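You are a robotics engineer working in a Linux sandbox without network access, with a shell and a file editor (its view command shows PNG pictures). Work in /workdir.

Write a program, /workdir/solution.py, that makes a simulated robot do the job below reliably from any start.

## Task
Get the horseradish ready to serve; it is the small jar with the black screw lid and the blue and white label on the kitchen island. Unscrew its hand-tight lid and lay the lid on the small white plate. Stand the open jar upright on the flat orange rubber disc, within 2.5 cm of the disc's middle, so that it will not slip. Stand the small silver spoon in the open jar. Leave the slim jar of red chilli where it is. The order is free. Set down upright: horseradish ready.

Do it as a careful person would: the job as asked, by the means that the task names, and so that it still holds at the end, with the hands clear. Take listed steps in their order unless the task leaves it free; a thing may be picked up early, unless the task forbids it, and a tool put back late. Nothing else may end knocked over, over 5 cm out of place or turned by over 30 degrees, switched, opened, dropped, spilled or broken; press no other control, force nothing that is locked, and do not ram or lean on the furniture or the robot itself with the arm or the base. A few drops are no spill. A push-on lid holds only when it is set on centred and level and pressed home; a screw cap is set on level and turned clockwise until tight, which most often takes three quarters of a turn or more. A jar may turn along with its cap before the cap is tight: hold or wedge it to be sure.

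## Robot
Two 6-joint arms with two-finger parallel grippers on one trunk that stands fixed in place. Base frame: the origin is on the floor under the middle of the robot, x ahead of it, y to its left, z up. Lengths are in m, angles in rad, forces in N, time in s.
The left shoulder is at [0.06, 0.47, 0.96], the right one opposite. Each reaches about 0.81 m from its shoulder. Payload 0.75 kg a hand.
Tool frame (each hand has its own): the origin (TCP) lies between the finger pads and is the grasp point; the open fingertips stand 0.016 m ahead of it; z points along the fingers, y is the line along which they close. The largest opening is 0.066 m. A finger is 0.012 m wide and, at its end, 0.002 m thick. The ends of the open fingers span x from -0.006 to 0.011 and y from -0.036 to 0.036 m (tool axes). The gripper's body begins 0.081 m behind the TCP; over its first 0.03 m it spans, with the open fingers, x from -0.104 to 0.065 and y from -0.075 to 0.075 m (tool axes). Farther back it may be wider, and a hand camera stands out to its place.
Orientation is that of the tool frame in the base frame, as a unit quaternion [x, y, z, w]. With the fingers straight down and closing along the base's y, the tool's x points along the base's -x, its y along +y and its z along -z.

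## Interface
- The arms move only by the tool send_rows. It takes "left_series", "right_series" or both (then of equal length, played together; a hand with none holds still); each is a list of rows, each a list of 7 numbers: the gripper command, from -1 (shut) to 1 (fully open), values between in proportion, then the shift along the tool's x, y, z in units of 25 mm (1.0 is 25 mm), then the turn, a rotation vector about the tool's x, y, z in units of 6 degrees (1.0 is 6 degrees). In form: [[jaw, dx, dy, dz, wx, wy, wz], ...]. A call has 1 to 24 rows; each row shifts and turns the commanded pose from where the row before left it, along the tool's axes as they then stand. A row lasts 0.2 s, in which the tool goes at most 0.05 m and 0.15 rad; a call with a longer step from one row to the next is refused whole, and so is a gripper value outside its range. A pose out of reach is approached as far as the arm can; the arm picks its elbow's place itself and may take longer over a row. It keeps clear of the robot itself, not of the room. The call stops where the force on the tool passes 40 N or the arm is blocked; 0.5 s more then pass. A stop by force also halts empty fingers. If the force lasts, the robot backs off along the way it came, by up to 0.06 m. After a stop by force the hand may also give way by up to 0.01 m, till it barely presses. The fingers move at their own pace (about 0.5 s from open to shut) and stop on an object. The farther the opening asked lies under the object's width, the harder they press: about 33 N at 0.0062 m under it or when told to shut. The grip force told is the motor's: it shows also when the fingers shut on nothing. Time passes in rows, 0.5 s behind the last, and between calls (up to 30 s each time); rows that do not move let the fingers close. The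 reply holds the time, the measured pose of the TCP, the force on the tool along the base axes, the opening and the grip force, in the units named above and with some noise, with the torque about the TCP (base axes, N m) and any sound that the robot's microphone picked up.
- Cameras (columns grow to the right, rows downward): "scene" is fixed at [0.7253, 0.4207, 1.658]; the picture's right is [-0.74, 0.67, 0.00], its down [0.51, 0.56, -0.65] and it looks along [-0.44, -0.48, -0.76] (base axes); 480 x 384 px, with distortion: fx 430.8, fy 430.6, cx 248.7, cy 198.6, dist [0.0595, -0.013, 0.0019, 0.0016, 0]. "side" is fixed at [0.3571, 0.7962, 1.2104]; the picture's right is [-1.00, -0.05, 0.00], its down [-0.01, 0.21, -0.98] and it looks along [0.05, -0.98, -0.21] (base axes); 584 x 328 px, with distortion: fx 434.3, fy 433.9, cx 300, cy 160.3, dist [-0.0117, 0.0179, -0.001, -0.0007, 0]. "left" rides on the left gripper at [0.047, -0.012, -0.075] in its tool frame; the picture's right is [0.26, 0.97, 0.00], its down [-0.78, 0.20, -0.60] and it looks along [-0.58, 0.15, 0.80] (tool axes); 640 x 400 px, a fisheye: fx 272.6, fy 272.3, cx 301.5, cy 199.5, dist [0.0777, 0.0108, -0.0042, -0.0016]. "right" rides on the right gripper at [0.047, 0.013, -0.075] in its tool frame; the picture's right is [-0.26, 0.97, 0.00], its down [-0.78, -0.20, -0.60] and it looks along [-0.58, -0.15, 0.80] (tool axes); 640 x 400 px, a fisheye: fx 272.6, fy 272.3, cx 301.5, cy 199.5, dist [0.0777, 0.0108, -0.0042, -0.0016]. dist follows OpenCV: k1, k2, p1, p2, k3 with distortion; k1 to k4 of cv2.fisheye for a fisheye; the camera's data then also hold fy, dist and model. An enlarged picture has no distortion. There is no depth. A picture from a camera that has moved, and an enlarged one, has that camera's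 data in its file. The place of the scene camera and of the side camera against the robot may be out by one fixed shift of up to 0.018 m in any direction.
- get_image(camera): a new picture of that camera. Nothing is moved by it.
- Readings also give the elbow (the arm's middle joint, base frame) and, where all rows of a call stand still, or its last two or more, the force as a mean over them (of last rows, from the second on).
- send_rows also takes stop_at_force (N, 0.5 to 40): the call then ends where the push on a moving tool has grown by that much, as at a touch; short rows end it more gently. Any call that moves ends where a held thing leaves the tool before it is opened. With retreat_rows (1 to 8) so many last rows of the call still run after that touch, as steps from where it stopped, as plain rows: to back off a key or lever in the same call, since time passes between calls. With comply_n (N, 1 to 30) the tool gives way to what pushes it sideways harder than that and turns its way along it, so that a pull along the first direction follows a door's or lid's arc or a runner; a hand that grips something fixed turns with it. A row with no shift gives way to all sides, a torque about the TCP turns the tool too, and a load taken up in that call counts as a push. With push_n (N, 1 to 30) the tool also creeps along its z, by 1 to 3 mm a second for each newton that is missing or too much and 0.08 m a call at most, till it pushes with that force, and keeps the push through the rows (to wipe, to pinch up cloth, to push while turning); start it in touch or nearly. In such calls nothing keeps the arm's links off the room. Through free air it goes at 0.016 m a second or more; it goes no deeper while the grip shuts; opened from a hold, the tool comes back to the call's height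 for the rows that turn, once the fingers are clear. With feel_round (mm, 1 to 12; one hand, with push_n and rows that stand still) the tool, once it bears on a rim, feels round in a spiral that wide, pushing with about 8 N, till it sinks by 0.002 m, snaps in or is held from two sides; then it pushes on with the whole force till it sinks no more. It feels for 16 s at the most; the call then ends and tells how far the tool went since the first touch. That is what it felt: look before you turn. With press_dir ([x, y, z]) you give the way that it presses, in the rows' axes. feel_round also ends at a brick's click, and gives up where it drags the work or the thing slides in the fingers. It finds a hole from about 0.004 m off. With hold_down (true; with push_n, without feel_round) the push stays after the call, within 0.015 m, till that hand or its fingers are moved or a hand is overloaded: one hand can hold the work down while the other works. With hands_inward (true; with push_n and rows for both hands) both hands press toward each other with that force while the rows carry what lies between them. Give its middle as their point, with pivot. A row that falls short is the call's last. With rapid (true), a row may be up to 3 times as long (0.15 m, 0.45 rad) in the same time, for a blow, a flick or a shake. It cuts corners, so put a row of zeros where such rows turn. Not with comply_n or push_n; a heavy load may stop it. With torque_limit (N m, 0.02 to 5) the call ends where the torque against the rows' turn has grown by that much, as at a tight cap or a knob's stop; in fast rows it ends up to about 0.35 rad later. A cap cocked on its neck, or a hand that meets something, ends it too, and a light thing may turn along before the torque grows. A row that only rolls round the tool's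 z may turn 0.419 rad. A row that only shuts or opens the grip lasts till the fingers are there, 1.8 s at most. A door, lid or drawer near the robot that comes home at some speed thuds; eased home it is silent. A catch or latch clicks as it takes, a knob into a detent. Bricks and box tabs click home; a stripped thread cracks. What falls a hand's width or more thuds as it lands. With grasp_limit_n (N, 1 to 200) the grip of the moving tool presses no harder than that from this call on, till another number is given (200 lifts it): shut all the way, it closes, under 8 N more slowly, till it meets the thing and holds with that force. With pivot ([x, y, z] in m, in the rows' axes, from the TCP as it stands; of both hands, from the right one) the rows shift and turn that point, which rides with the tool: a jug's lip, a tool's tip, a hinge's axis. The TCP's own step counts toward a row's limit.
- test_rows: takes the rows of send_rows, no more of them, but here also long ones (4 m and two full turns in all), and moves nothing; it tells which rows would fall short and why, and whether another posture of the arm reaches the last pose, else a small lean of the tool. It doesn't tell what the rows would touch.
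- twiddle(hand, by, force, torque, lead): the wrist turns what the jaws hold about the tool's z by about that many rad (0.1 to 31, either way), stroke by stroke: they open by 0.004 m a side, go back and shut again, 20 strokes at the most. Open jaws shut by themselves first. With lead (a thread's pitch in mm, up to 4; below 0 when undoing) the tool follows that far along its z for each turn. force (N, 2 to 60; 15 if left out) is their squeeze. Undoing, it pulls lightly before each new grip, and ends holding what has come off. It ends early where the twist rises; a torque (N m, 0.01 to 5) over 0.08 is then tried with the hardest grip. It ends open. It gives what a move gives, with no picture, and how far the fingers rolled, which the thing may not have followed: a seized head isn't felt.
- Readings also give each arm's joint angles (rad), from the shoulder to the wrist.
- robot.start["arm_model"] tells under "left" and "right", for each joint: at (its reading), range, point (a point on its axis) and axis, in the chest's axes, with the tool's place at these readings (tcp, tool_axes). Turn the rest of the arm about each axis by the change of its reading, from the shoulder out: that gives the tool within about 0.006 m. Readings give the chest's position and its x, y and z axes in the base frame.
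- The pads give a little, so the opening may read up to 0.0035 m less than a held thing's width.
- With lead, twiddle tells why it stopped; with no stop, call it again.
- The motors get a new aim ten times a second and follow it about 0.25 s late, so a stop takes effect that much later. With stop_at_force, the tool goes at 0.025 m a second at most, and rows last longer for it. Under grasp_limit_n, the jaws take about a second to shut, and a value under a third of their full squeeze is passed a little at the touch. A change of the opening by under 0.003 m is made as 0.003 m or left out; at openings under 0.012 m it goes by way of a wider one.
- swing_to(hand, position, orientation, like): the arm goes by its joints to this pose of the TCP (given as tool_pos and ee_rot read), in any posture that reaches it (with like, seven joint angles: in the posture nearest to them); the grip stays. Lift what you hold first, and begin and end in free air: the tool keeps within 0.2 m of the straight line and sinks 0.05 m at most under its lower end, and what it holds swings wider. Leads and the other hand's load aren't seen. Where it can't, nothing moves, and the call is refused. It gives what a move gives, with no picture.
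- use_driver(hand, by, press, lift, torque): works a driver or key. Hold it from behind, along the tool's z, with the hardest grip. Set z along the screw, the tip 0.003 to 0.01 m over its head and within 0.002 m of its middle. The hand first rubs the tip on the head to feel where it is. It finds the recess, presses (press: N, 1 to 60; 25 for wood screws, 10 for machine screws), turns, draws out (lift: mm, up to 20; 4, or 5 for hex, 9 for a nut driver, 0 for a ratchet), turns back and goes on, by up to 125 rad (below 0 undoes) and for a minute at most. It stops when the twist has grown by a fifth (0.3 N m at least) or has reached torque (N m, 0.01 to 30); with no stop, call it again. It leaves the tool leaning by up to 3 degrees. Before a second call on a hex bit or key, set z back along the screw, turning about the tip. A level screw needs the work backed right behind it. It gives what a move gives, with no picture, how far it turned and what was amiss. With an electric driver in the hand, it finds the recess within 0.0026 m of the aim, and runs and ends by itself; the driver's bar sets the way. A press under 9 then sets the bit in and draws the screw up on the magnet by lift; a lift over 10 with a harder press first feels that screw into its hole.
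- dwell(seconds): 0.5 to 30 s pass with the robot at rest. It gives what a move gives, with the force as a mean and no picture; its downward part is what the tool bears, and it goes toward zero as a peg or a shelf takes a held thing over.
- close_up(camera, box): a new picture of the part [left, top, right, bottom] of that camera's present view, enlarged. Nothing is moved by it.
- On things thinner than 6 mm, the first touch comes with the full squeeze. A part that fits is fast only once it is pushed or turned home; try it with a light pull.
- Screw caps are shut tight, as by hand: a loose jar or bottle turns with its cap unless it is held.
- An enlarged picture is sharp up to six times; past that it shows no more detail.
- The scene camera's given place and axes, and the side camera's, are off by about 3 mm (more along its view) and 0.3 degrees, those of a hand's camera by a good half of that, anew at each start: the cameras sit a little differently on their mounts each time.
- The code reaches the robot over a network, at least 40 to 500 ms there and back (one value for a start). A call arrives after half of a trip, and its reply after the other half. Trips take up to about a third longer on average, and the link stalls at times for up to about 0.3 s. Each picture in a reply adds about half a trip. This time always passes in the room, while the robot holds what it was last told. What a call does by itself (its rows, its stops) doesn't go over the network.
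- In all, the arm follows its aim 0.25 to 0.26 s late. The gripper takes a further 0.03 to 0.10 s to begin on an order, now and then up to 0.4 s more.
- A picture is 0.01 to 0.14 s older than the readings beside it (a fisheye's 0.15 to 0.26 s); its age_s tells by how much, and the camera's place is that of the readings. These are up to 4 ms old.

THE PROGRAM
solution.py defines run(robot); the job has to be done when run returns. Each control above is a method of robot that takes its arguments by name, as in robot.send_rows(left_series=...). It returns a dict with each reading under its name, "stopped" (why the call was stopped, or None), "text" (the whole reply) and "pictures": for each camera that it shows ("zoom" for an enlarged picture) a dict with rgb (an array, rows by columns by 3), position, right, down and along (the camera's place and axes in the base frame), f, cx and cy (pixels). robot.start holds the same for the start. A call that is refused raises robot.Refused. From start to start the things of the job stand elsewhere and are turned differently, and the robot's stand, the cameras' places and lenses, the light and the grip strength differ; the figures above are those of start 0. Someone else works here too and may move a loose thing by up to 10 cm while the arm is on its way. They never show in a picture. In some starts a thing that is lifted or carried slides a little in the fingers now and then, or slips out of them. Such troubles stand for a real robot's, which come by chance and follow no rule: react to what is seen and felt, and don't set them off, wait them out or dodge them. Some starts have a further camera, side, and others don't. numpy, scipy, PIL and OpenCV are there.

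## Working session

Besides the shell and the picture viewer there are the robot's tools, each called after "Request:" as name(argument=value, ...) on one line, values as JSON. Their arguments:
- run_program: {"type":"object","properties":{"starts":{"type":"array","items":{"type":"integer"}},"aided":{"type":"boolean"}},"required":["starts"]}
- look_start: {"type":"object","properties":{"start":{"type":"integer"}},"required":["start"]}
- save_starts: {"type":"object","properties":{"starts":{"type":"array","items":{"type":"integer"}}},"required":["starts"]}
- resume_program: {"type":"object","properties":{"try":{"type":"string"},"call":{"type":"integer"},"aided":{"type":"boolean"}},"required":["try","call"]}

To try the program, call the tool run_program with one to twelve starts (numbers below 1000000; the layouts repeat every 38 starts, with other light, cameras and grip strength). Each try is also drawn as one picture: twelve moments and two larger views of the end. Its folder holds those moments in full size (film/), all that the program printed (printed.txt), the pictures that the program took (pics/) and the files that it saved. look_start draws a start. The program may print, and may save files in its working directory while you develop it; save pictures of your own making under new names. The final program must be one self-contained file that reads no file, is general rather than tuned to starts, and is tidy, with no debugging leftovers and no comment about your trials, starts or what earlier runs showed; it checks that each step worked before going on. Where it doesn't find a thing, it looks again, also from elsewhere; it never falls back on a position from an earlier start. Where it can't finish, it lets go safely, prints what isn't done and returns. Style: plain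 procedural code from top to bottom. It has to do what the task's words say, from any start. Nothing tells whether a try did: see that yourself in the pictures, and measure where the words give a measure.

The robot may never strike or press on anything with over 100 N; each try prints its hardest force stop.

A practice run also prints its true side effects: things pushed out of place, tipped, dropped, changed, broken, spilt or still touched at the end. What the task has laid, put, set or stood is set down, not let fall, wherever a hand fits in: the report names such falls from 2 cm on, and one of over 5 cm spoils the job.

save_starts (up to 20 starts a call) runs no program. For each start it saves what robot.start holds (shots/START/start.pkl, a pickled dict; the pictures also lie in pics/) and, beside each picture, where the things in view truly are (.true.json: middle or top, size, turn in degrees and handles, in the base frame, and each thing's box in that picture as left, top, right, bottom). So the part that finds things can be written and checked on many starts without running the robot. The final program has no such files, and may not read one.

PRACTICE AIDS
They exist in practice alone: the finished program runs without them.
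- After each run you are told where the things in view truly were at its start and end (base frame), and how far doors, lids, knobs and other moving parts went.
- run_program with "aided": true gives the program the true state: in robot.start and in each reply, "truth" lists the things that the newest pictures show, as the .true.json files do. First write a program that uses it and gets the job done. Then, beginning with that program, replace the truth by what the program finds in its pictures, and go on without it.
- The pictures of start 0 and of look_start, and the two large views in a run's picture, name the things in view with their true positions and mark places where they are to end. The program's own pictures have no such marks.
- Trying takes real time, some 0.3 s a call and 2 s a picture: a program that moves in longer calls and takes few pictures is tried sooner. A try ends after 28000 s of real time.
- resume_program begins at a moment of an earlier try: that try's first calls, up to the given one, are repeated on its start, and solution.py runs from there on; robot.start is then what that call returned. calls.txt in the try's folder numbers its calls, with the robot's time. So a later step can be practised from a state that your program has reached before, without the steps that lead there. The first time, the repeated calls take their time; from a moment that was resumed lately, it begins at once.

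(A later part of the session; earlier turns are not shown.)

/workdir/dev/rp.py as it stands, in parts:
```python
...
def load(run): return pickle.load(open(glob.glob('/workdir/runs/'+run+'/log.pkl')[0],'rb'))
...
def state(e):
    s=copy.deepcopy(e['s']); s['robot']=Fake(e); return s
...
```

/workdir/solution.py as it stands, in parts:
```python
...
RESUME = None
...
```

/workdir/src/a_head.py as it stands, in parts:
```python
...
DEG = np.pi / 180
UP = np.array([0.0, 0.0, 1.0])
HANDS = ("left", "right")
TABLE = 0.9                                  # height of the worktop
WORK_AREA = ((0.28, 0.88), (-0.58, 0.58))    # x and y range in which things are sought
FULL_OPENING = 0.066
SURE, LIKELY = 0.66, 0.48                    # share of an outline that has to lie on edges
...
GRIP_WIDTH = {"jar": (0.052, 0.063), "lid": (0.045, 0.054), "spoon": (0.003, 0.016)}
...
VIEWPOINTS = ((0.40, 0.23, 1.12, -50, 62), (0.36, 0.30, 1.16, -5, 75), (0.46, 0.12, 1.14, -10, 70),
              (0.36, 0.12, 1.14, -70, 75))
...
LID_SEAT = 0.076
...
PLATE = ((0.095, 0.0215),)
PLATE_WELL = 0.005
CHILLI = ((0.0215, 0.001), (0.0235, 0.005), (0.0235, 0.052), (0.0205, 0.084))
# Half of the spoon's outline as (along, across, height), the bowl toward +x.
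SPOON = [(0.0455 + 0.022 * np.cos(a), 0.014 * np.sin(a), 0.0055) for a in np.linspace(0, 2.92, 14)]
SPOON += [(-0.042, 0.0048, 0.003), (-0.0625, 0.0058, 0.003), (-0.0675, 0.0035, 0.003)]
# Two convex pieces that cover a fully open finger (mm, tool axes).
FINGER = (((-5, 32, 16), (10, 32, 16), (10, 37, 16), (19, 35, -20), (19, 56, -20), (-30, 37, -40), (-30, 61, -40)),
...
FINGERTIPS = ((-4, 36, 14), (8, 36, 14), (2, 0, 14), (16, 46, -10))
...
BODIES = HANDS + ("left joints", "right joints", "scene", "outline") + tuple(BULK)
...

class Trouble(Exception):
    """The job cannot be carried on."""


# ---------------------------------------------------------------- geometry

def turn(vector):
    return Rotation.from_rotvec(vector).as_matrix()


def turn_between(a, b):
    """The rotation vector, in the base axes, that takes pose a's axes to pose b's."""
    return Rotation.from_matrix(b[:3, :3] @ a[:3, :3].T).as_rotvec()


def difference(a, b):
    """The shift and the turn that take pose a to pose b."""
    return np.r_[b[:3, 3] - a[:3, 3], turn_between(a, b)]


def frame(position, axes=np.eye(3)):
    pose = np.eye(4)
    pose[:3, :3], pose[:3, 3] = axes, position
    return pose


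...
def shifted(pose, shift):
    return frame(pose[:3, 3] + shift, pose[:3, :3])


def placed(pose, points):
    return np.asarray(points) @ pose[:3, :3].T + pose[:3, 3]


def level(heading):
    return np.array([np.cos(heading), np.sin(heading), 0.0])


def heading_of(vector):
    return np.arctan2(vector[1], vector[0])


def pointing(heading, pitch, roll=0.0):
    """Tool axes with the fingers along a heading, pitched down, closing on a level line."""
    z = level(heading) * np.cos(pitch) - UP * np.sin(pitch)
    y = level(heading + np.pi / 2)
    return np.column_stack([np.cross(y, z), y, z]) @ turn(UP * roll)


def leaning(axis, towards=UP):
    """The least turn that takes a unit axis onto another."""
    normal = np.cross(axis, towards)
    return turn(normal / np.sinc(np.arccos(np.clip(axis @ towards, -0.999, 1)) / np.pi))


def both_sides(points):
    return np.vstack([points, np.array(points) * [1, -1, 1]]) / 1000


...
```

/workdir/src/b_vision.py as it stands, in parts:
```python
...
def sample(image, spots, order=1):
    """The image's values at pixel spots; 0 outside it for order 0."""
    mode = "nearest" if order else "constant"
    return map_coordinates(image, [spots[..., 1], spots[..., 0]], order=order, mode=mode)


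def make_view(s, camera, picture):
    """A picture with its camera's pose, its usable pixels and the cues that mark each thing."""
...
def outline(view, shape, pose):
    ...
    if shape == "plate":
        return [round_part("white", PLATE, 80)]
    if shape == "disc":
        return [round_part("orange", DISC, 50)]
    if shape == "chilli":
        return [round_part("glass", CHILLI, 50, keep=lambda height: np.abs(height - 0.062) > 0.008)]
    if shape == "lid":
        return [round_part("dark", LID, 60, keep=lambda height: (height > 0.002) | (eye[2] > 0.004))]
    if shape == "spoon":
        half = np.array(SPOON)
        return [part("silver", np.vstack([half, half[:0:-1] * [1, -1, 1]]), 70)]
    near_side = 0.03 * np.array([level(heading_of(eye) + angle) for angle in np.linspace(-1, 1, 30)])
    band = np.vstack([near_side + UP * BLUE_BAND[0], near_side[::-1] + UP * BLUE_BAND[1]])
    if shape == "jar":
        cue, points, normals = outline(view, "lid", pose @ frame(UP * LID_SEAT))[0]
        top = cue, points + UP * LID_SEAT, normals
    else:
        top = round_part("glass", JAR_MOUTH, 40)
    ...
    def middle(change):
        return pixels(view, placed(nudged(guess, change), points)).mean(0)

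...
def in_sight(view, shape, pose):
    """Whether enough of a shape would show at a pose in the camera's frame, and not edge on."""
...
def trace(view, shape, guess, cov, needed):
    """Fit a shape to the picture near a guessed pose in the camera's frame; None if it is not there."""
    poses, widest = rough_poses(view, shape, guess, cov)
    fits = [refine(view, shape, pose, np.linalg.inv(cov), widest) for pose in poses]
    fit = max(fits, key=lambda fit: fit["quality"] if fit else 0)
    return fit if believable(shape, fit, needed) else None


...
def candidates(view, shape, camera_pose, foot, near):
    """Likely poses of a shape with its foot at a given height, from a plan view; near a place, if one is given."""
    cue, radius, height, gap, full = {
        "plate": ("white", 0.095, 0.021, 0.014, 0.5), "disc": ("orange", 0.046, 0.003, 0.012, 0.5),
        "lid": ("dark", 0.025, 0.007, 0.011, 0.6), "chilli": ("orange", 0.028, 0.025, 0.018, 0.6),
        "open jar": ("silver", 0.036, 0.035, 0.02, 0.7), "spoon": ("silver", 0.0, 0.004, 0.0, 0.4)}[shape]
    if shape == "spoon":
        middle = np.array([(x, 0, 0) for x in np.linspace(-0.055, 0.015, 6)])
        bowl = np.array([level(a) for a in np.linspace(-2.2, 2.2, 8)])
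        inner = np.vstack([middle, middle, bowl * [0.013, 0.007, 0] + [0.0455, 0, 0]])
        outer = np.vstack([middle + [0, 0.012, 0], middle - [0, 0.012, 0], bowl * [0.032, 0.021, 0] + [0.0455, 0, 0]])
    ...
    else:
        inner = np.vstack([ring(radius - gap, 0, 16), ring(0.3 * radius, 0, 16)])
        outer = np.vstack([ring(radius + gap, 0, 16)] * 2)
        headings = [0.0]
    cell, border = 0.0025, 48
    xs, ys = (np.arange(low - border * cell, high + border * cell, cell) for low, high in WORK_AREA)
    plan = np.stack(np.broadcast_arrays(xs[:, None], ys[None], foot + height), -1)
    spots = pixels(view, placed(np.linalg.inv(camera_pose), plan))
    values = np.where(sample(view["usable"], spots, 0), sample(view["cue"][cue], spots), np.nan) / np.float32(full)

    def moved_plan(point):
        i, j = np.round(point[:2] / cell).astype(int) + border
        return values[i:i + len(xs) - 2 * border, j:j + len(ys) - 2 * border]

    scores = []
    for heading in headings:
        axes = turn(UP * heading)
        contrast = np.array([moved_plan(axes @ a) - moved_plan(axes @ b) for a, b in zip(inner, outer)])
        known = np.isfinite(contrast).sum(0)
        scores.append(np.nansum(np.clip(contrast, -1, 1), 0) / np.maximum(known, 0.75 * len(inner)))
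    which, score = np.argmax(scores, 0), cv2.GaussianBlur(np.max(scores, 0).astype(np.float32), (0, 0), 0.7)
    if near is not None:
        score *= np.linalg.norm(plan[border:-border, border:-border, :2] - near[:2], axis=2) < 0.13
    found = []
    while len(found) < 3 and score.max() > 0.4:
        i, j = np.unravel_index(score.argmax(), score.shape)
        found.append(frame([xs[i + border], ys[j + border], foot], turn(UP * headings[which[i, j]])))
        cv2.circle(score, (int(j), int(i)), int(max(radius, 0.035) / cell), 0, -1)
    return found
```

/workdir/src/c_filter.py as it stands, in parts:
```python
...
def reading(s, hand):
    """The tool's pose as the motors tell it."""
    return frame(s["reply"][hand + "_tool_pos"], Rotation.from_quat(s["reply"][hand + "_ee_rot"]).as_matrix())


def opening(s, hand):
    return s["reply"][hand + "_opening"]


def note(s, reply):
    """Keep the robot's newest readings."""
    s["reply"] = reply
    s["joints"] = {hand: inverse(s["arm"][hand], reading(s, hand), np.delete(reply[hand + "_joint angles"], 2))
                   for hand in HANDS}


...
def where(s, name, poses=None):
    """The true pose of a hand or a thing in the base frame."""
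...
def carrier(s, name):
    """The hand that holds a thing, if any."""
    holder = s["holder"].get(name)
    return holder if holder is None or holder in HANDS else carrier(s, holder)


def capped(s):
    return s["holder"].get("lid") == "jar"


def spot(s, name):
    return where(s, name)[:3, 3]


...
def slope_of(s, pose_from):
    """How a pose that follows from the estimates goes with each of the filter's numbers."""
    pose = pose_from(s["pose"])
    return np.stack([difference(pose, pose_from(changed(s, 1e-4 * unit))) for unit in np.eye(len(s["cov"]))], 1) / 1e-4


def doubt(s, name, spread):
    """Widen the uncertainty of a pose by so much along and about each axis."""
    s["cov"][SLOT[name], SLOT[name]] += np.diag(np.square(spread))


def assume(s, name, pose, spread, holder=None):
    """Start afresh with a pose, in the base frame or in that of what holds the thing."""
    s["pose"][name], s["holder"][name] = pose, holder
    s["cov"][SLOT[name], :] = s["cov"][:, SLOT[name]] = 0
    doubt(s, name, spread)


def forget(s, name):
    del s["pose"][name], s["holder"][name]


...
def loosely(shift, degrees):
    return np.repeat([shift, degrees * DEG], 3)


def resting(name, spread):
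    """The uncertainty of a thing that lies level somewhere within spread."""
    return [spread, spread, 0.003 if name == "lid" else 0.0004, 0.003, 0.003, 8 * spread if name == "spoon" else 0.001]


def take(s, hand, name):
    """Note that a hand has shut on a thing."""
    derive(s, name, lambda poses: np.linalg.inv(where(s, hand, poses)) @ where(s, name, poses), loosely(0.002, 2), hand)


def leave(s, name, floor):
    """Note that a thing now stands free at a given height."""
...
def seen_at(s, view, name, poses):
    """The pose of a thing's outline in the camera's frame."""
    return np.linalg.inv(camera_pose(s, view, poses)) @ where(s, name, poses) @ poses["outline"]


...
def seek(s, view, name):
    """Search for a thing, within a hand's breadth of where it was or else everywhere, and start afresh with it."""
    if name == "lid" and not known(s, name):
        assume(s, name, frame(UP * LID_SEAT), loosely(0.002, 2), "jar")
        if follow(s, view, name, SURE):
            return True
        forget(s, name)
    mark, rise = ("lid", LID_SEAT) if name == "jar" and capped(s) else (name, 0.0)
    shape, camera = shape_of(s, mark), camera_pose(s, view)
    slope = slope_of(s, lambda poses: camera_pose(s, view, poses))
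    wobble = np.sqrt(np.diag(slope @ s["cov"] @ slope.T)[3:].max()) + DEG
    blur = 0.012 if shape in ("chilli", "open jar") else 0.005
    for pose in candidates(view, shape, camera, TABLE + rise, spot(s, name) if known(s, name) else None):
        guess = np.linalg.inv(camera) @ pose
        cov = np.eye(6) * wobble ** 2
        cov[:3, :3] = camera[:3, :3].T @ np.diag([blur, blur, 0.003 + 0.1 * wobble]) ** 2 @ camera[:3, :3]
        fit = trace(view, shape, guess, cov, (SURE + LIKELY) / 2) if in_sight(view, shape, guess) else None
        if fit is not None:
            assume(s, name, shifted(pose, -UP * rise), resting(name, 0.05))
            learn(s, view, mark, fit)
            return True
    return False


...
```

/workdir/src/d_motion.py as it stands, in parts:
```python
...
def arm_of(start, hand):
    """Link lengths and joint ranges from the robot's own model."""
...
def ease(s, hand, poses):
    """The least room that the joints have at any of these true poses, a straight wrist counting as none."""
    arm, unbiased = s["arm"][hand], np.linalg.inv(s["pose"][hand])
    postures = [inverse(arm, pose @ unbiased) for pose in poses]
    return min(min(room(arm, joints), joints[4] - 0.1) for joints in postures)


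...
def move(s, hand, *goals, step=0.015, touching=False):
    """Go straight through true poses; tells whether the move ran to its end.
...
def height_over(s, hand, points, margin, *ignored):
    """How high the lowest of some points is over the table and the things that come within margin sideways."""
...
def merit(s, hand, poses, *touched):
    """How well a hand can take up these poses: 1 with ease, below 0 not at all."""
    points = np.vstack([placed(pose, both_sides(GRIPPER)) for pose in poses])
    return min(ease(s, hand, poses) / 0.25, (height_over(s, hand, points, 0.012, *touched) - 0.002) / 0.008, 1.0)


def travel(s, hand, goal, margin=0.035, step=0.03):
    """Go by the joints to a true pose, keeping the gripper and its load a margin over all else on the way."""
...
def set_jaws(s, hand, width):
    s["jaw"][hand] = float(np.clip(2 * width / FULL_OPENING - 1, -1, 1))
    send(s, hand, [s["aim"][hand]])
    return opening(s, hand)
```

```bash
cd /workdir && python3 - <<'E'
p='/workdir/src/b_vision.py'; t=open(p).read()
a=t.index('    cue, radius, height, gap, full = {'); b=t.index('    if shape == "spoon":\n        middle')
t=t[:a]+'    cue, radius, height, gap, least, full = BLOBS[shape]\n'+t[b:]
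t=t.replace('''sample(view["cue"][cue], spots), np.nan) / np.float32(full)''','''sample(view["cue"][cue], spots), np.float32(np.nan))''')
t=t.replace('''        contrast = np.array([moved_plan(axes @ a) - moved_plan(axes @ b) for a, b in zip(inner, outer)])
        known = np.isfinite(contrast).sum(0)
        scores.append(np.nansum(np.clip(contrast, -1, 1), 0) / np.maximum(known, 0.75 * len(inner)))
''','''        inside, outside = (np.array([moved_plan(axes @ point) for point in points]) for points in (inner, outer))
        contrast = np.clip((inside - outside) / full, -1, np.where(inside > least, 1, 0))
        scores.append(np.nansum(contrast, 0) / np.maximum(np.isfinite(contrast).sum(0), 0.75 * len(inner)))
''')
open(p,'w').write(t)
p='/workdir/src/a_head.py'; t=open(p).read()
t=t.replace('WORK_AREA = ((0.28, 0.88)','WORK_AREA = ((0.35, 0.88)')
t=t.replace('''# Two convex pieces''','''# How things stand out in a plan view: the cue, the blob's radius and height, the blur of its edge,
# the cue's least value inside it and its full contrast to the surroundings.
BLOBS = {"plate": ("white", 0.095, 0.021, 0.014, 1.0, 0.5), "disc": ("orange", 0.046, 0.003, 0.012, 0.8, 0.5),
         "lid": ("dark", 0.025, 0.007, 0.011, -1.6, 0.6), "chilli": ("orange", 0.028, 0.025, 0.018, 0.9, 0.6),
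         "open jar": ("silver", 0.036, 0.035, 0.02, 0.2, 0.7), "spoon": ("silver", 0.0, 0.004, 0.0, 0.3, 0.4)}
# Two convex pieces''')
open(p,'w').write(t)
p='/workdir/src/c_filter.py'; t=open(p).read()
t=t.replace('''        fit = trace(view, shape, guess, cov, (SURE + LIKELY) / 2) if in_sight(view, shape, guess) else None
''','''        steep = (camera[2, 3] - pose[2, 3]) > 0.3 * np.linalg.norm(guess[:3, 3])
        needed = 0.4 if shape == "chilli" else (SURE + LIKELY) / 2
        fit = trace(view, shape, guess, cov, needed) if steep and in_sight(view, shape, guess) else None
''')
t=t.replace('''    if name == "lid" and not known(s, name):''','''    if name == "lid" and not known(s, name) and known(s, "jar"):''')
open(p,'w').write(t)
E
cat > src/e_task.py <<'E'
# ---------------------------------------------------------------- finding things

def viewpoint(s, hand, index):
    x, y, z, heading, pitch = VIEWPOINTS[index]
    side = s["arm"][hand]["side"]
    return frame([x, side * y, z], pointing(side * heading * DEG, pitch * DEG))


def other(hand):
    return HANDS[hand == "left"]


def park(s, hand, index=0):
    goal = viewpoint(s, hand, index)
    if np.abs(difference(where(s, hand), goal) / loosely(0.03, 10)).max() > 1:
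        travel(s, hand, goal)


def find(s, hand, name):
    """Look for a thing from one viewpoint after another: first near where it was, then everywhere."""
    for _ in range(1 + known(s, name)):
        for index in range(len(VIEWPOINTS)):
            for eye in (hand, other(hand)):
                park(s, eye, index)
                if name in look(s, eye, name):
                    return
        if name in look(s, "scene", name):
            return
        if known(s, name):
            forget(s, name)


def survey(s):
    """Move the hands out of the way and see where everything is."""
    shown = set()
    for camera, names in (("scene", ("plate", "disc", "spoon")), ("right", ("plate", "jar", "chilli")),
                          ("left", ("disc", "spoon", "chilli"))):
        if camera in HANDS:
            park(s, camera)
        shown |= look(s, camera, *[name for name in names if not known(s, name)])
    for hand, name in (("right", "jar"), ("right", "plate"), ("left", "disc"), ("right", "lid"), ("left", "spoon")):
        if name not in shown and not (name == "lid" and capped(s)):
            find(s, hand, name)
    for hand in HANDS:
        park(s, hand)


def stays(s, name, *cameras, within=0.02):
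    """Whether one of these cameras shows a thing near where it was thought to be."""
    expected = spot(s, name)
    return any(name in look(s, camera, name) for camera in cameras) and np.linalg.norm(spot(s, name) - expected) < within


def close_in(s, hand, name, grasp, offsets):
    """Near a thing in stages, looking at each; grasp gives the hand's pose for the thing's. False if it has gone."""
    travel(s, hand, shifted(grasp(where(s, name)), offsets[0]))
    for offset in offsets[1:]:
        if not stays(s, name, hand):
            return False
        if not settle(s, hand, shifted(grasp(where(s, name)), offset), 0.001 + 0.05 * np.linalg.norm(offset)):
            return False
    return True


# ---------------------------------------------------------------- holding things

def holds(s, hand, name):
    low, high = GRIP_WIDTH[name]
    return low < opening(s, hand) < high


def shut_on(s, hand, name):
    set_jaws(s, hand, 0)
    if holds(s, hand, name):
        take(s, hand, name)
    return holds(s, hand, name)


def still_holds(s, hand, name):
    """Whether a carried thing is still in the hand; a look tells how far it has slid there."""
    if holds(s, hand, name):
        doubt(s, name, [0.003, 0.0005, 0.003, 0.5 * DEG, 4 * DEG, 0.5 * DEG])
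        look(s, hand)
        return True
    if name == "jar":
        leave(s, name, TABLE)
        doubt(s, name, resting(name, 0.015))
    else:
        forget(s, name)
    set_jaws(s, hand, FULL_OPENING)
    back_off(s, hand)
    return False


def upright_at(grip, axes, foot, heading):
    """The hand's pose, along a heading and with axes near the given ones, that has a held round thing upright on foot."""
    axes = leaning(axes @ grip[:3, 2]) @ axes
    axes = turn(UP * (heading + np.pi / 2 - heading_of(axes[:, 1]))) @ axes
    return frame(foot - axes @ grip[:3, 3], axes)


def plan_set_down(s, hand, pose, grip, support):
    """The merit and the pose of the best way for a hand, now at a pose, to stand what it grips on a support."""
    now = heading_of(pose[:3, 1]) - np.pi / 2
    options = []
    for heading in now + np.arange(-90, 91, 5) * DEG:
        for short in (0.0, 0.006, 0.012):
            goal = upright_at(grip, pose[:3, :3], spot(s, support) + UP * TOP[support] - short * level(heading), heading)
            worth = merit(s, hand, [goal], support, "jar" if support == "disc" else "lid")
            options.append((worth - 0.05 * abs(heading - now) - 40 * short, worth, goal))
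    return max(options, key=lambda option: option[0])[1:]


def press_down(s, hand, pushes=3):
    """Lower a hand till it lags behind its aim, as it does once it or its load stands on something."""
    for _ in range(pushes):
        goal = shifted(where(s, hand), -UP * 0.012)
        if not move(s, hand, goal, step=0.004, touching=True) or spot(s, hand)[2] - goal[2, 3] > 0.005:
            break


def set_down(s, hand, name, support, rise):
    """Carry a round thing to a rise over a support, make sure of both, and stand it on the support's middle."""
    def plan():
        return plan_set_down(s, hand, where(s, hand), s["pose"][name], support)

    for _ in range(4):
        worth, goal = plan()
        if worth < 0:
            return
        expected = spot(s, support)
        travel(s, hand, shifted(goal, UP * rise), margin=0.012, step=0.015)
        if not still_holds(s, hand, name):
            return
        any(support in look(s, camera, support) for camera in ("right", "scene", "left"))
        if np.linalg.norm(spot(s, support) - expected) < 0.01:
            break
    settle(s, hand, shifted(plan()[1], UP * 0.006), 0.002)
    press_down(s, hand)
    if holds(s, hand, name) or still_holds(s, hand, name):
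        let_go(s, hand, name, spot(s, support)[2] + TOP[support])
        back_off(s, hand)
        look(s, hand)


def let_go(s, hand, name, floor):
    move(s, hand, where(s, hand), touching=True)
    set_jaws(s, hand, GRIP_WIDTH[name][1] + 0.008)
    leave(s, name, floor)


def back_off(s, hand):
    """Draw the open fingers back along themselves and a little up."""
    pose = where(s, hand)
    back = -pose[:3, 2]
    move(s, hand, shifted(pose, 0.03 * back), shifted(pose, 0.075 * back + UP * 0.02))
    set_jaws(s, hand, FULL_OPENING)


def free_hands(s):
    """Put down whatever is still held, where it is."""
    for name in GRIP_WIDTH:
        hand = s["holder"].get(name)
        if hand in HANDS:
            press_down(s, hand, 20)
            let_go(s, hand, name, TABLE)
            back_off(s, hand)


def pinch(s, hand, name, grasp):
    """Pick a flat thing off what it lies on, with the fingertips down on that; False if it was missed."""
    behind = -grasp(where(s, name))[:3, 2] * [1, 1, 0]
    if close_in(s, hand, name, grasp, [UP * 0.075 + 0.08 * behind, UP * 0.025, UP * 0.005]):
        set_jaws(s, hand, GRIP_WIDTH[name][1] + 0.014)
        press_down(s, hand)
        move(s, hand, shifted(where(s, hand), -UP * 0.002), touching=True)
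        look(s, hand)
        if shut_on(s, hand, name):
            move(s, hand, shifted(where(s, hand), UP * 0.02), step=0.008)
            return still_holds(s, hand, name)
        set_jaws(s, hand, GRIP_WIDTH[name][1] + 0.014)
    back_off(s, hand)
    return False


# ---------------------------------------------------------------- the jar and its lid

def jar_grasp(jar, heading, pitch=29 * DEG, height=0.031):
    return frame(jar[:3, 3] + UP * height, pointing(heading, pitch))


def lid_grasp(lid, heading, pitch):
    axes = pointing(heading, pitch)
    return frame(lid[:3, 3], leaning(UP, lid[:3, 2])) @ frame(UP * 0.0075 - 0.009 * axes[:, 2], axes)


def jar_approach(heading):
    return [UP * up - back * level(heading) for back, up in ((0.10, 0.055), (0.052, 0.012), (0, 0))]


def jar_merit(s, hand, grasp, heading):
    return merit(s, hand, [shifted(grasp, offset) for offset in jar_approach(heading)], "jar", "lid" if capped(s) else None,
                 "spoon" if s["holder"].get("spoon") else None)


def grip_jar(s, hand, heading, *style):
    """Shut a hand on the standing jar from the side; False if the jar was not where expected."""
    if close_in(s, hand, "jar", lambda jar: jar_grasp(jar, heading, *style), jar_approach(heading)) and shut_on(s, hand, "jar"):
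        return True
    set_jaws(s, hand, FULL_OPENING)
    back_off(s, hand)
    return False


def plan_unscrewing(s, foot):
    """The merit of the best way to open a jar at foot, the left hand's heading, and the right hand's stroke and pitch."""
    options = []
    for heading in np.arange(-135, -40, 5) * DEG:
        steady = jar_merit(s, "left", jar_grasp(frame(foot), heading), heading)
        for first, last, pitch in ((-30, 30, 65), (-36, 20, 65), (-32, 24, 57), (-36, 10, 57), (-36, 6, 50)):
            stroke = heading + np.pi + np.array([first, last]) * DEG
            poses = [lid_grasp(frame(foot + UP * (LID_SEAT + up)), end, pitch * DEG) for end in stroke for up in (0, 0.025)]
            worth = min(steady, ease(s, "right", poses) / 0.25)
            cost = 0.008 * (95 - last - pitch) + 0.1 * abs(heading + np.pi / 2)
            options.append((worth - cost, worth, heading, stroke, pitch * DEG))
    return max(options, key=lambda option: option[0])[1:]


def lid_comes_off(s):
    """Pull lightly on the gripped lid while the left hand keeps the jar down."""
    start = where(s, "right")
    gap = start[2, 3] - spot(s, "left")[2]
    for needed in (0.005, 0.014):
        move(s, "right", shifted(where(s, "right"), UP * 0.012), step=0.006, touching=True)
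        if spot(s, "right")[2] - spot(s, "left")[2] - gap < needed:
            move(s, "right", start, step=0.006, touching=True)
            return False
    return True


def reseat_jar(s, heading):
    """Let the jar stand by itself and take a fresh grip on it."""
    let_go(s, "left", "jar", TABLE)
    if "jar" in look(s, "left"):
        settle(s, "left", jar_grasp(where(s, "jar"), heading))
    if not shut_on(s, "left", "jar"):
        set_jaws(s, "left", FULL_OPENING)
        back_off(s, "left")
        return False
    press_down(s, "left")
    look(s, "left")
    return True


def unscrew(s, heading, stroke, pitch):
    """Turn the lid of the held jar stroke by stroke; tells whether it has come off in the right hand."""
    settle(s, "right", shifted(lid_grasp(where(s, "lid"), stroke[0], pitch), UP * 0.022), 0.002)
    for count in range(14):
        for _ in range(3):
            look(s, "right")
            goal = lid_grasp(where(s, "lid"), stroke[0], pitch)
            error = np.linalg.norm(goal[:3, 3] - spot(s, "right"))
            settle(s, "right", goal, 0.0015)
            if error < 0.008:
                break
        set_jaws(s, "right", 0)
        if holds(s, "right", "lid"):
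            lid = where(s, "lid")
            grip = np.linalg.inv(lid) @ where(s, "right")
            arc = [lid @ frame(np.zeros(3), turn(UP * angle)) @ grip for angle in np.linspace(0, stroke[1] - stroke[0], 13)]
            move(s, "right", *arc[1:], touching=True)
            if count >= 2 and holds(s, "right", "lid") and lid_comes_off(s):
                assume(s, "lid", np.linalg.inv(grip), loosely(0.002, 2), "right")
                return True
            set_jaws(s, "right", FULL_OPENING)
            move(s, "right", *arc[::-1], step=0.025)
        else:
            set_jaws(s, "right", FULL_OPENING)
        doubt(s, "jar", [0.002, 0.001, 0.003, DEG, 2.5 * DEG, DEG])
        doubt(s, "lid", [0.0002, 0.0002, 0.0007, 0.003, 0.003, 0])
        for hand in HANDS:
            doubt(s, hand, loosely(0.0007, 0.3))
        look(s, "left")
        slid = difference(where(s, "left"), jar_grasp(where(s, "jar"), heading))
        if np.linalg.norm(slid[:2]) > 0.006 or where(s, "jar")[2, 2] < np.cos(4 * DEG):
            if not reseat_jar(s, heading):
                break
    back_off(s, "right")
    return False


def open_jar(s):
    """Hold the jar down with the left hand and take its lid off with the right; tells whether that worked."""
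    _, heading, stroke, pitch = plan_unscrewing(s, spot(s, "jar"))
    travel(s, "right", shifted(lid_grasp(where(s, "lid"), stroke[0], pitch), UP * 0.055 - 0.04 * level(stroke[0])))
    if not stays(s, "jar", "right") or not grip_jar(s, "left", heading):
        return False
    press_down(s, "left")
    look(s, "left")
    return unscrew(s, heading, stroke, pitch) and still_holds(s, "right", "lid")


def pick_lid(s):
    """Pick up the loose lid with the hand that can best take it to the plate; gives that hand, or None."""
    def grasp(lid, heading):
        axes = pointing(heading, 75 * DEG)
        return frame(lid[:3, 3] - axes @ [0.005, 0, 0.014] + UP * 0.002, axes)

    options = []
    for hand in HANDS:
        for heading in np.arange(-120, 121, 15) * DEG:
            pose = grasp(where(s, "lid"), heading)
            onward = plan_set_down(s, hand, pose, np.linalg.inv(pose) @ where(s, "lid"), "plate")[0]
            tips = height_over(s, hand, placed(pose, both_sides(FINGERTIPS)), 0.012, "lid")
            worth = min(merit(s, hand, [pose], "lid"), onward, 1 + tips / 0.02)
            options.append((worth - 0.1 * abs(heading + s["arm"][hand]["side"] * 50 * DEG), hand, heading))
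    _, hand, heading = max(options)
    return hand if pinch(s, hand, "lid", lambda lid: grasp(lid, heading)) else None


def lid_to_plate(s):
    hand = ("right" if open_jar(s) else None) if capped(s) else pick_lid(s)
    if hand:
        set_down(s, hand, "lid", "plate", 0.04)


def fetch_jar(s):
    """Grip the jar with the hand, and from the side, that can best stand it on the disc."""
    options = []
    for hand in HANDS:
        side = s["arm"][hand]["side"]
        for heading in side * np.arange(-120, 31, 15) * DEG:
            for pitch, height in ((29 * DEG, 0.031), (19 * DEG, 0.044)):
                pose = jar_grasp(where(s, "jar"), heading, pitch, height)
                worth = jar_merit(s, hand, pose, heading)
                if worth > 0:
                    worth = min(worth, plan_set_down(s, hand, pose, np.linalg.inv(pose) @ where(s, "jar"), "disc")[0])
                options.append((worth + 0.5 * pitch - 0.1 * abs(heading + side * 60 * DEG), hand, heading, pitch, height))
    return grip_jar(s, *max(options)[1:])


def jar_to_disc(s):
    if carrier(s, "jar") or fetch_jar(s):
        hand = carrier(s, "jar")
        park(s, other(hand))
        look(s, other(hand), "disc")
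        set_down(s, hand, "jar", "disc", 0.012)


# ---------------------------------------------------------------- the spoon

def spoon_grasp(spoon, pitch):
    """The fingertips on the table either side of the handle's end, leaning toward the bowl."""
    axes = pointing(heading_of(spoon[:3, 0]), pitch)
    return frame(placed(spoon, [-0.048, 0, 0]) - axes @ [0.005, 0, 0.014] + UP * 0.003 * np.cos(pitch), axes)


def spoon_in_jar_pose(s, grip, heading, lean, height):
    """The hand's pose that has the spoon lean along a heading, its tip at a height on the way into the jar."""
    axes = pointing(heading, np.pi / 2 - lean)
    spoon = frame(np.zeros(3), np.column_stack([axes[:, 2], -axes[:, 1], axes[:, 0]]))
    tip = spot(s, "jar") + UP * height + level(heading) * 0.007 * max(0, 1 - height / 0.086)
    return shifted(spoon, tip - placed(spoon, SPOON[0])) @ np.linalg.inv(grip)


def plan_spoon_way(s, grip):
    """The merit, heading and lean of the best way to put a spoon that is held so into the jar."""
    options = []
    for heading in np.arange(-110, 31, 5) * DEG:
        for lean in np.array([0, 5, 10, 15]) * DEG:
            poses = [spoon_in_jar_pose(s, grip, heading, lean, height) for height in (0.006, 0.05, 0.1)]
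            options.append((merit(s, "left", poses, "jar") - 0.5 * lean - 0.05 * abs(heading + 60 * DEG), heading, lean))
    return max(options)


def pick_spoon(s):
    """Pinch the end of the spoon's handle so that it can be stood in the jar."""
    options = []
    for pitch in np.array([55, 62, 69, 76]) * DEG:
        grasp = spoon_grasp(where(s, "spoon"), pitch)
        onward = plan_spoon_way(s, np.linalg.inv(grasp) @ where(s, "spoon"))[0]
        options.append((min(merit(s, "left", [grasp, shifted(grasp, UP * 0.03)], "spoon"), onward) + 0.4 * pitch, pitch))
    pitch = max(options)[1]
    return pinch(s, "left", "spoon", lambda spoon: spoon_grasp(spoon, pitch))


def watch_jar(s, heading):
    """Aim the right camera at the jar, from aside of a left hand that comes along a heading."""
    for angle in heading + np.array([125, 110, 140]) * DEG:
        pose = frame(spot(s, "jar") + UP * 0.17 - 0.15 * level(angle), pointing(angle, 55 * DEG))
        if ease(s, "right", [pose]) > 0.05:
            travel(s, "right", pose)
            return
    park(s, "right")


def spoon_to_jar(s):
    """Pick the spoon up, line its tip up over the jar's mouth, and lower it to the bottom."""
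    def pose_at(height):
        return spoon_in_jar_pose(s, s["pose"]["spoon"], heading, lean, height)

    if not pick_spoon(s):
        return
    for _ in range(3):
        _, heading, lean = plan_spoon_way(s, s["pose"]["spoon"])
        expected = spot(s, "jar")
        watch_jar(s, heading)
        look(s, "right", "jar")
        travel(s, "left", shifted(pose_at(0.1), -0.04 * level(heading)), margin=0.025, step=0.02)
        if not still_holds(s, "left", "spoon"):
            return
        look(s, "right", "jar")
        if np.linalg.norm(spot(s, "jar") - expected) < 0.02:
            break
    for height in (0.098, 0.094):
        settle(s, "left", pose_at(height), 0.002)
        if not still_holds(s, "left", "spoon"):
            return
        look(s, "right")
        look(s, "scene")
    settle(s, "left", pose_at(0.09), 0.0015)
    move(s, "left", *[pose_at(height) for height in (0.07, 0.05, 0.03, 0.005)], step=0.006, touching=True)
    look(s, "right")
    set_jaws(s, "left", 0.03)
    assume(s, "spoon", frame(UP * 0.13), loosely(0.001, 1), "jar")
    back_off(s, "left")
    look(s, "left")
    look(s, "right")


# ---------------------------------------------------------------- the job

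def new_state(robot):
    s = {"robot": robot, "pose": {}, "holder": {}, "cov": np.eye(6 * len(BODIES)) * 1e-6,
         "jaw": {hand: 1.0 for hand in HANDS}, "arm": {hand: arm_of(robot.start, hand) for hand in HANDS}}
    note(s, robot.start)
    s["aim"], s["posture"] = {hand: reading(s, hand) for hand in HANDS}, s["joints"]
    for hand in HANDS:
        assume(s, hand, np.eye(4), loosely(0.003, 0.4))
        assume(s, hand + " joints", np.zeros(6), np.array([2, 2, 2, 4, 3, 4]) * DEG)
        # The joints' errors turn the tool far more than they shift it.
        slope = slope_of(s, lambda poses: where(s, hand, poses))[:3]
        s["cov"] = np.linalg.inv(np.linalg.inv(s["cov"]) + slope.T @ slope / 0.007 ** 2)
    assume(s, "scene", np.eye(4), loosely(0.008, 0.3))
    assume(s, "outline", np.eye(4), loosely(0.0006, 0.4))
    assume(s, "lid", frame(UP * LID_SEAT), loosely(0.0003, 0.2), "jar")
    return s


def in_place(s, name):
    """Whether the lid, the jar or the spoon is where it is to end."""
    support = GOAL[name]
    if not (known(s, name) and known(s, support)) or carrier(s, name):
        return False
    if name == "spoon":
        return s["holder"][name] == support
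    apart = np.linalg.norm((spot(s, name) - spot(s, support))[:2])
    return apart < 0.02 if name == "jar" else apart < 0.04 and not capped(s)


def can_start(s, name):
    return known(s, name) and known(s, GOAL[name]) and (name == "lid" or not capped(s))


def run(robot):
    s = new_state(robot)
    steps = {"lid": lid_to_plate, "jar": jar_to_disc, "spoon": spoon_to_jar}
    tries = dict.fromkeys(steps, 0)
    try:
        while True:
            survey(s)
            waiting = [name for name in steps if can_start(s, name) and not in_place(s, name) and tries[name] < 5]
            if not waiting:
                break
            tries[waiting[0]] += 1
            steps[waiting[0]](s)
            if carrier(s, "jar") and waiting[0] == "lid" and in_place(s, "lid") and can_start(s, "jar"):
                jar_to_disc(s)
            free_hands(s)
    except robot.Refused as refusal:
        print("The robot refused a call:", refusal)
        free_hands(s)
    for name in steps:
        if not in_place(s, name):
            print(f"Not done: the {name} is not {'in' if name == 'spoon' else 'on'} the {GOAL[name]}.")
E
python3 - <<'E'
p='/workdir/src/a_head.py'; t=open(p).read()
t=t.replace('PLATE_WELL = 0.005\n','TOP = {"plate": 0.005, "disc": 0.003}        # height at which these bear a thing\n')
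t=t.replace('''TABLE = 0.9 ''','''GOAL = {"lid": "plate", "jar": "disc", "spoon": "jar"}
TABLE = 0.9 ''')
t=t.replace('''class Trouble(Exception):
    """The job cannot be carried on."""


''','')
open(p,'w').write(t)
E
cat > dev/hook.py <<'E'


# ======== development hook ========
import pickle as _pk, copy as _cp, time as _tm, traceback as _tb
np.set_printoptions(precision=1, suppress=True, linewidth=200)
_LOG = []; _TXT = open('log.txt', 'w'); _SUM = []
def _say(*a, main=False):
    t = ' '.join(str(x) for x in a); _TXT.write(t + '\n'); _TXT.flush()
    if main: _SUM.append(t)
_f = lambda v: '[' + ' '.join('%.1f' % x for x in v) + ']'
_TRUE = {'horseradish jar': ('jar', 0.043), 'lid': ('lid', 0.0065), 'rubber jar ring': ('disc', 0.0015), 'coffee spoon': ('spoon', 0.003), 'small plate': ('plate', 0.011), 'herb jar': ('chilli', 0.042)}
def _wrap():
    g = globals(); o = dict(g)
    cur = {'n': 0, 'true': {}}
    def things(r):
        t = r.get('truth')
        if isinstance(t, dict): t = t.get('things', sum([v for v in t.values() if isinstance(v, list)], []))
        return [x for x in t or [] if x['name'] in _TRUE]
    class Spy:
        def __init__(self, robot): self._r = robot; self.start = robot.start; self.Refused = robot.Refused
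        def __getattr__(self, name):
            f = getattr(self._r, name)
            def call(**kw):
                r = f(**kw); cur['n'] += 1; cur['last'] = r
                if r.get('stopped'): _say('   >> #%d STOP' % cur['n'], r['stopped'][:110], main=True)
                for line in r['text'].split('\n'):
                    k = line.split(':')[0]
                    if name == 'send_rows' and line.strip() and not k.startswith(('stops so far', 'stopped in')) and not k.endswith(('_pos', '_rot', 'force', 'torque', 'opening', 'angles', 'elbow', 'axes', 'position', 'truth', 'time_s', 'z of')):
                        _say('   >> #%d' % cur['n'], line[:160], main=True)
                for t in things(r):
                    n = _TRUE[t['name']][0]; c = np.array(t['centre']); old = cur['true'].get(n); cur['true'][n] = c
                    if old is not None and np.linalg.norm(c - old) > 0.008 and 's' in cur and not carrier(cur['s'], n):
                        _say('   ** #%d' % cur['n'], n, 'MOVED', _f(old * 1000), _f(c * 1000), 'yaw', t['yaw'], 'tilt', t.get('tilt'))
                return r
            return call
    def believable(shape, fit, *a):
        ok = o['believable'](shape, fit, *a)
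        if 'fits' in cur: cur['fits'].append((shape, ok, fit))
        return ok
    def handle_contrast(*a):
        cur['handle'] = o['handle_contrast'](*a); return cur['handle']
    def look(s, camera, *wanted):
        cur['s'] = s
        snap = _cp.deepcopy({k: v for k, v in s.items() if k not in ('robot', 'reply')})
        cur['fits'] = []; cur.pop('handle', None); before = where(s, camera) if camera in HANDS else None
        out = o['look'](s, camera, *wanted)
        snap['reply'] = {k: v for k, v in s['reply'].items() if k != 'pictures'}; snap['joints'] = s['joints']
        _LOG.append(dict(s=snap, camera=camera, wanted=wanted, pic=list(cur['last']['pictures'].values())[0], fits=cur['fits'], after=_cp.deepcopy(s['pose']), cov=s['cov'].copy(), holder=dict(s['holder']), truth=things(cur['last']), call=cur['n']))
        last = {n: (ok, f) for n, ok, f in cur['fits']}
        txt = ' '.join('%s%s%s' % (n.replace('open ', 'o')[:5], '+' if ok else '-', '/'.join('%.0f' % (100 * q) for q in f['shares']) if f else '') for n, (ok, f) in last.items())
        if 'handle' in cur: txt += ' handle %.2f' % cur['handle']
        err = ''
        for t in things(cur['last']):
            n, h = _TRUE[t['name']]
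            if known(s, n) and s['holder'][n] != 'jar':
                e = (placed(where(s, n), [0, 0, h]) - t['centre']) * 1000
                if carrier(s, n) or n == 'jar' or np.abs(e).max() > 9: err += ' %s%s t%s' % (n, _f(e), t.get('tilt'))
        inn = 'inn' + _f(difference(before, where(s, camera)) / loosely(.001, 1)) if camera in HANDS else ''
        _say('L%d #%d t%.0f %s %s| %s | %s%s' % (len(_LOG) - 1, cur['n'], s['reply']['time_s'], camera[0], '' if out >= set(wanted) else 'MISSED %s ' % (set(wanted) - out), txt, inn, ' ERR' + err if err else ''))
        return out
    def send(s, hand, aims, **kw):
        ok = o['send'](s, hand, aims, **kw)
        r = s['reply']
        _say('      #%d' % cur['n'], hand, len(aims), 'at', _f(spot(s, hand) * 1000), 'op %.1f' % (1000 * r[hand + '_opening']), 'other', _f(spot(s, other(hand)) * 1000), 'op %.1f' % (1000 * r[other(hand) + '_opening']))
        return ok
    def settle(s, hand, goal, *a, **kw):
        n = cur['n']; ok = o['settle'](s, hand, goal, *a, **kw)
        now = where(s, hand)
        _say('      settle', hand, ok, 'calls', cur['n'] - n, 'err', _f((now[:3, 3] - goal[:3, 3]) * 1000), _f(turn_between(goal, now) / DEG))
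        return ok
    def traced(name):
        def call(s, *a, **kw):
            _say('== %s' % name, *[x for x in a if isinstance(x, str)], '#%d' % cur['n'], main=name != 'survey')
            if name == 'survey': _LOG.append(dict(step=name, call=cur['n'], s=_cp.deepcopy({k: v for k, v in s.items() if k not in ('robot', 'reply')})))
            return o[name](s, *a, **kw)
        return call
    def shown(name):
        def call(s, *a, **kw):
            r = o[name](s, *a, **kw)
            _say('   %s ->' % name, r if not isinstance(r, tuple) else '%.2f ' % r[0] + ' '.join(str(np.round(np.array(x) / DEG)) for x in r[1:] if np.size(x) < 4), main=name in ('still_holds', 'shut_on', 'close_in') and not r)
            return r
        return call
    def run(robot):
        t0 = _tm.time()
        try:
            spy = Spy(robot)
            if RESUME:
                import base64, zlib
                s = _pk.loads(zlib.decompress(base64.b64decode(RESUME[0]))); s['robot'] = spy; note(s, robot.start); cur['n'] = RESUME[1]
                g['new_state'] = lambda robot: s
            o['run'](spy)
        except Exception:
            _say(_tb.format_exc()[-900:], main=True)
        finally:
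            _say('calls', cur['n'], 'real %.0f s' % (_tm.time() - t0), 'cpu %.0f' % _tm.process_time(), main=True)
            print('; '.join(' '.join(t.split()) for t in _SUM)[-1200:])
            _pk.dump(_LOG, open('log.pkl', 'wb'))
    for name in ('survey', 'find', 'lid_to_plate', 'jar_to_disc', 'spoon_to_jar', 'reseat_jar', 'fetch_jar', 'pick_lid', 'move_jar', 'turn_spoon'):
        if name in o: g[name] = traced(name)
    for name in ('plan_unscrewing', 'plan_spoon_way', 'lid_comes_off', 'shut_on', 'close_in', 'still_holds'):
        if name in o: g[name] = shown(name)
    g.update(look=look, send=send, settle=settle, run=run, believable=believable, handle_contrast=handle_contrast)
_wrap()
E
dev/build.sh quiet; cd dev; export OMP_NUM_THREADS=1; (python3 s1.py 0 plate,disc,jar,lid,spoon,chilli > a.txt 2>&1 & python3 s1.py 1 plate,disc,jar,lid,spoon,chilli > b.txt 2>&1; wait); cat a.txt b.txt | tr ';' '\n' | grep -E "FALSE [0-9]|Error|chilli, r" | tr -d "'" | cut -c1-900
python3 - <<'E'
from rp import *
for k in ('0','5'):
    o=''
    for i,e in pickle.load(open('replay_007_%s.pkl'%k,'rb')).items():
        s=state(e); s['pose']=e['after']; s['holder']=e['holder']
        if known(s,'jar') and not capped(s) and not carrier(s,'jar'):
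            v=make_view(s,e['camera'],e['pic']); o+=' %d%s:%.2f'%(i,e['camera'][0],handle_contrast(v,seen_at(s,v,'jar',s['pose'])))
    print(k,o)
E
```

```text
 007_0 28 l chilli FALSE 73.0
 007_0 32 l chilli FALSE 173.0
 007_0 44 l chilli FALSE 179.0
 007_14 2 l chilli FALSE 19.0
 007_14 10 r chilli FALSE 342.0
 007_14 22 l chilli FALSE 21.0
 007_5 38 l chilli FALSE 172.0
 007_5 40 l chilli FALSE 156.0
007_0 5 r chilli FALSE 134.0
 007_0 33 l open jar FALSE 28.0
 007_0 33 l chilli FALSE 175.0
 007_0 47 s chilli FALSE 191.0
 007_14 5 r chilli FALSE 346.0
 007_5 17 r chilli FALSE 23.0
 007_5 35 s lid FALSE 14.0
 007_5 49 l plate FALSE 14.0
 007_5 55 s chilli FALSE 148.0
0  28l:0.12 29r:0.08 30l:0.00 32l:0.00 33l:0.00 34l:0.00 35l:0.00 36l:0.13 37r:0.02 38l:0.00 39r:0.38 40l:0.00 41l:0.06 42r:1.46 43l:0.28 44l:0.63 45r:1.14 46l:0.48 47s:0.05
5  36l:0.00 37r:0.15 38l:0.03 40l:0.00 41l:0.00 42l:0.00 43l:0.00 44l:0.01 45r:0.00 46l:0.10 47r:0.05 48l:0.09 49l:0.00 50r:0.82 51l:0.00 52l:0.79 53r:0.60 54l:0.65 55s:0.48
```

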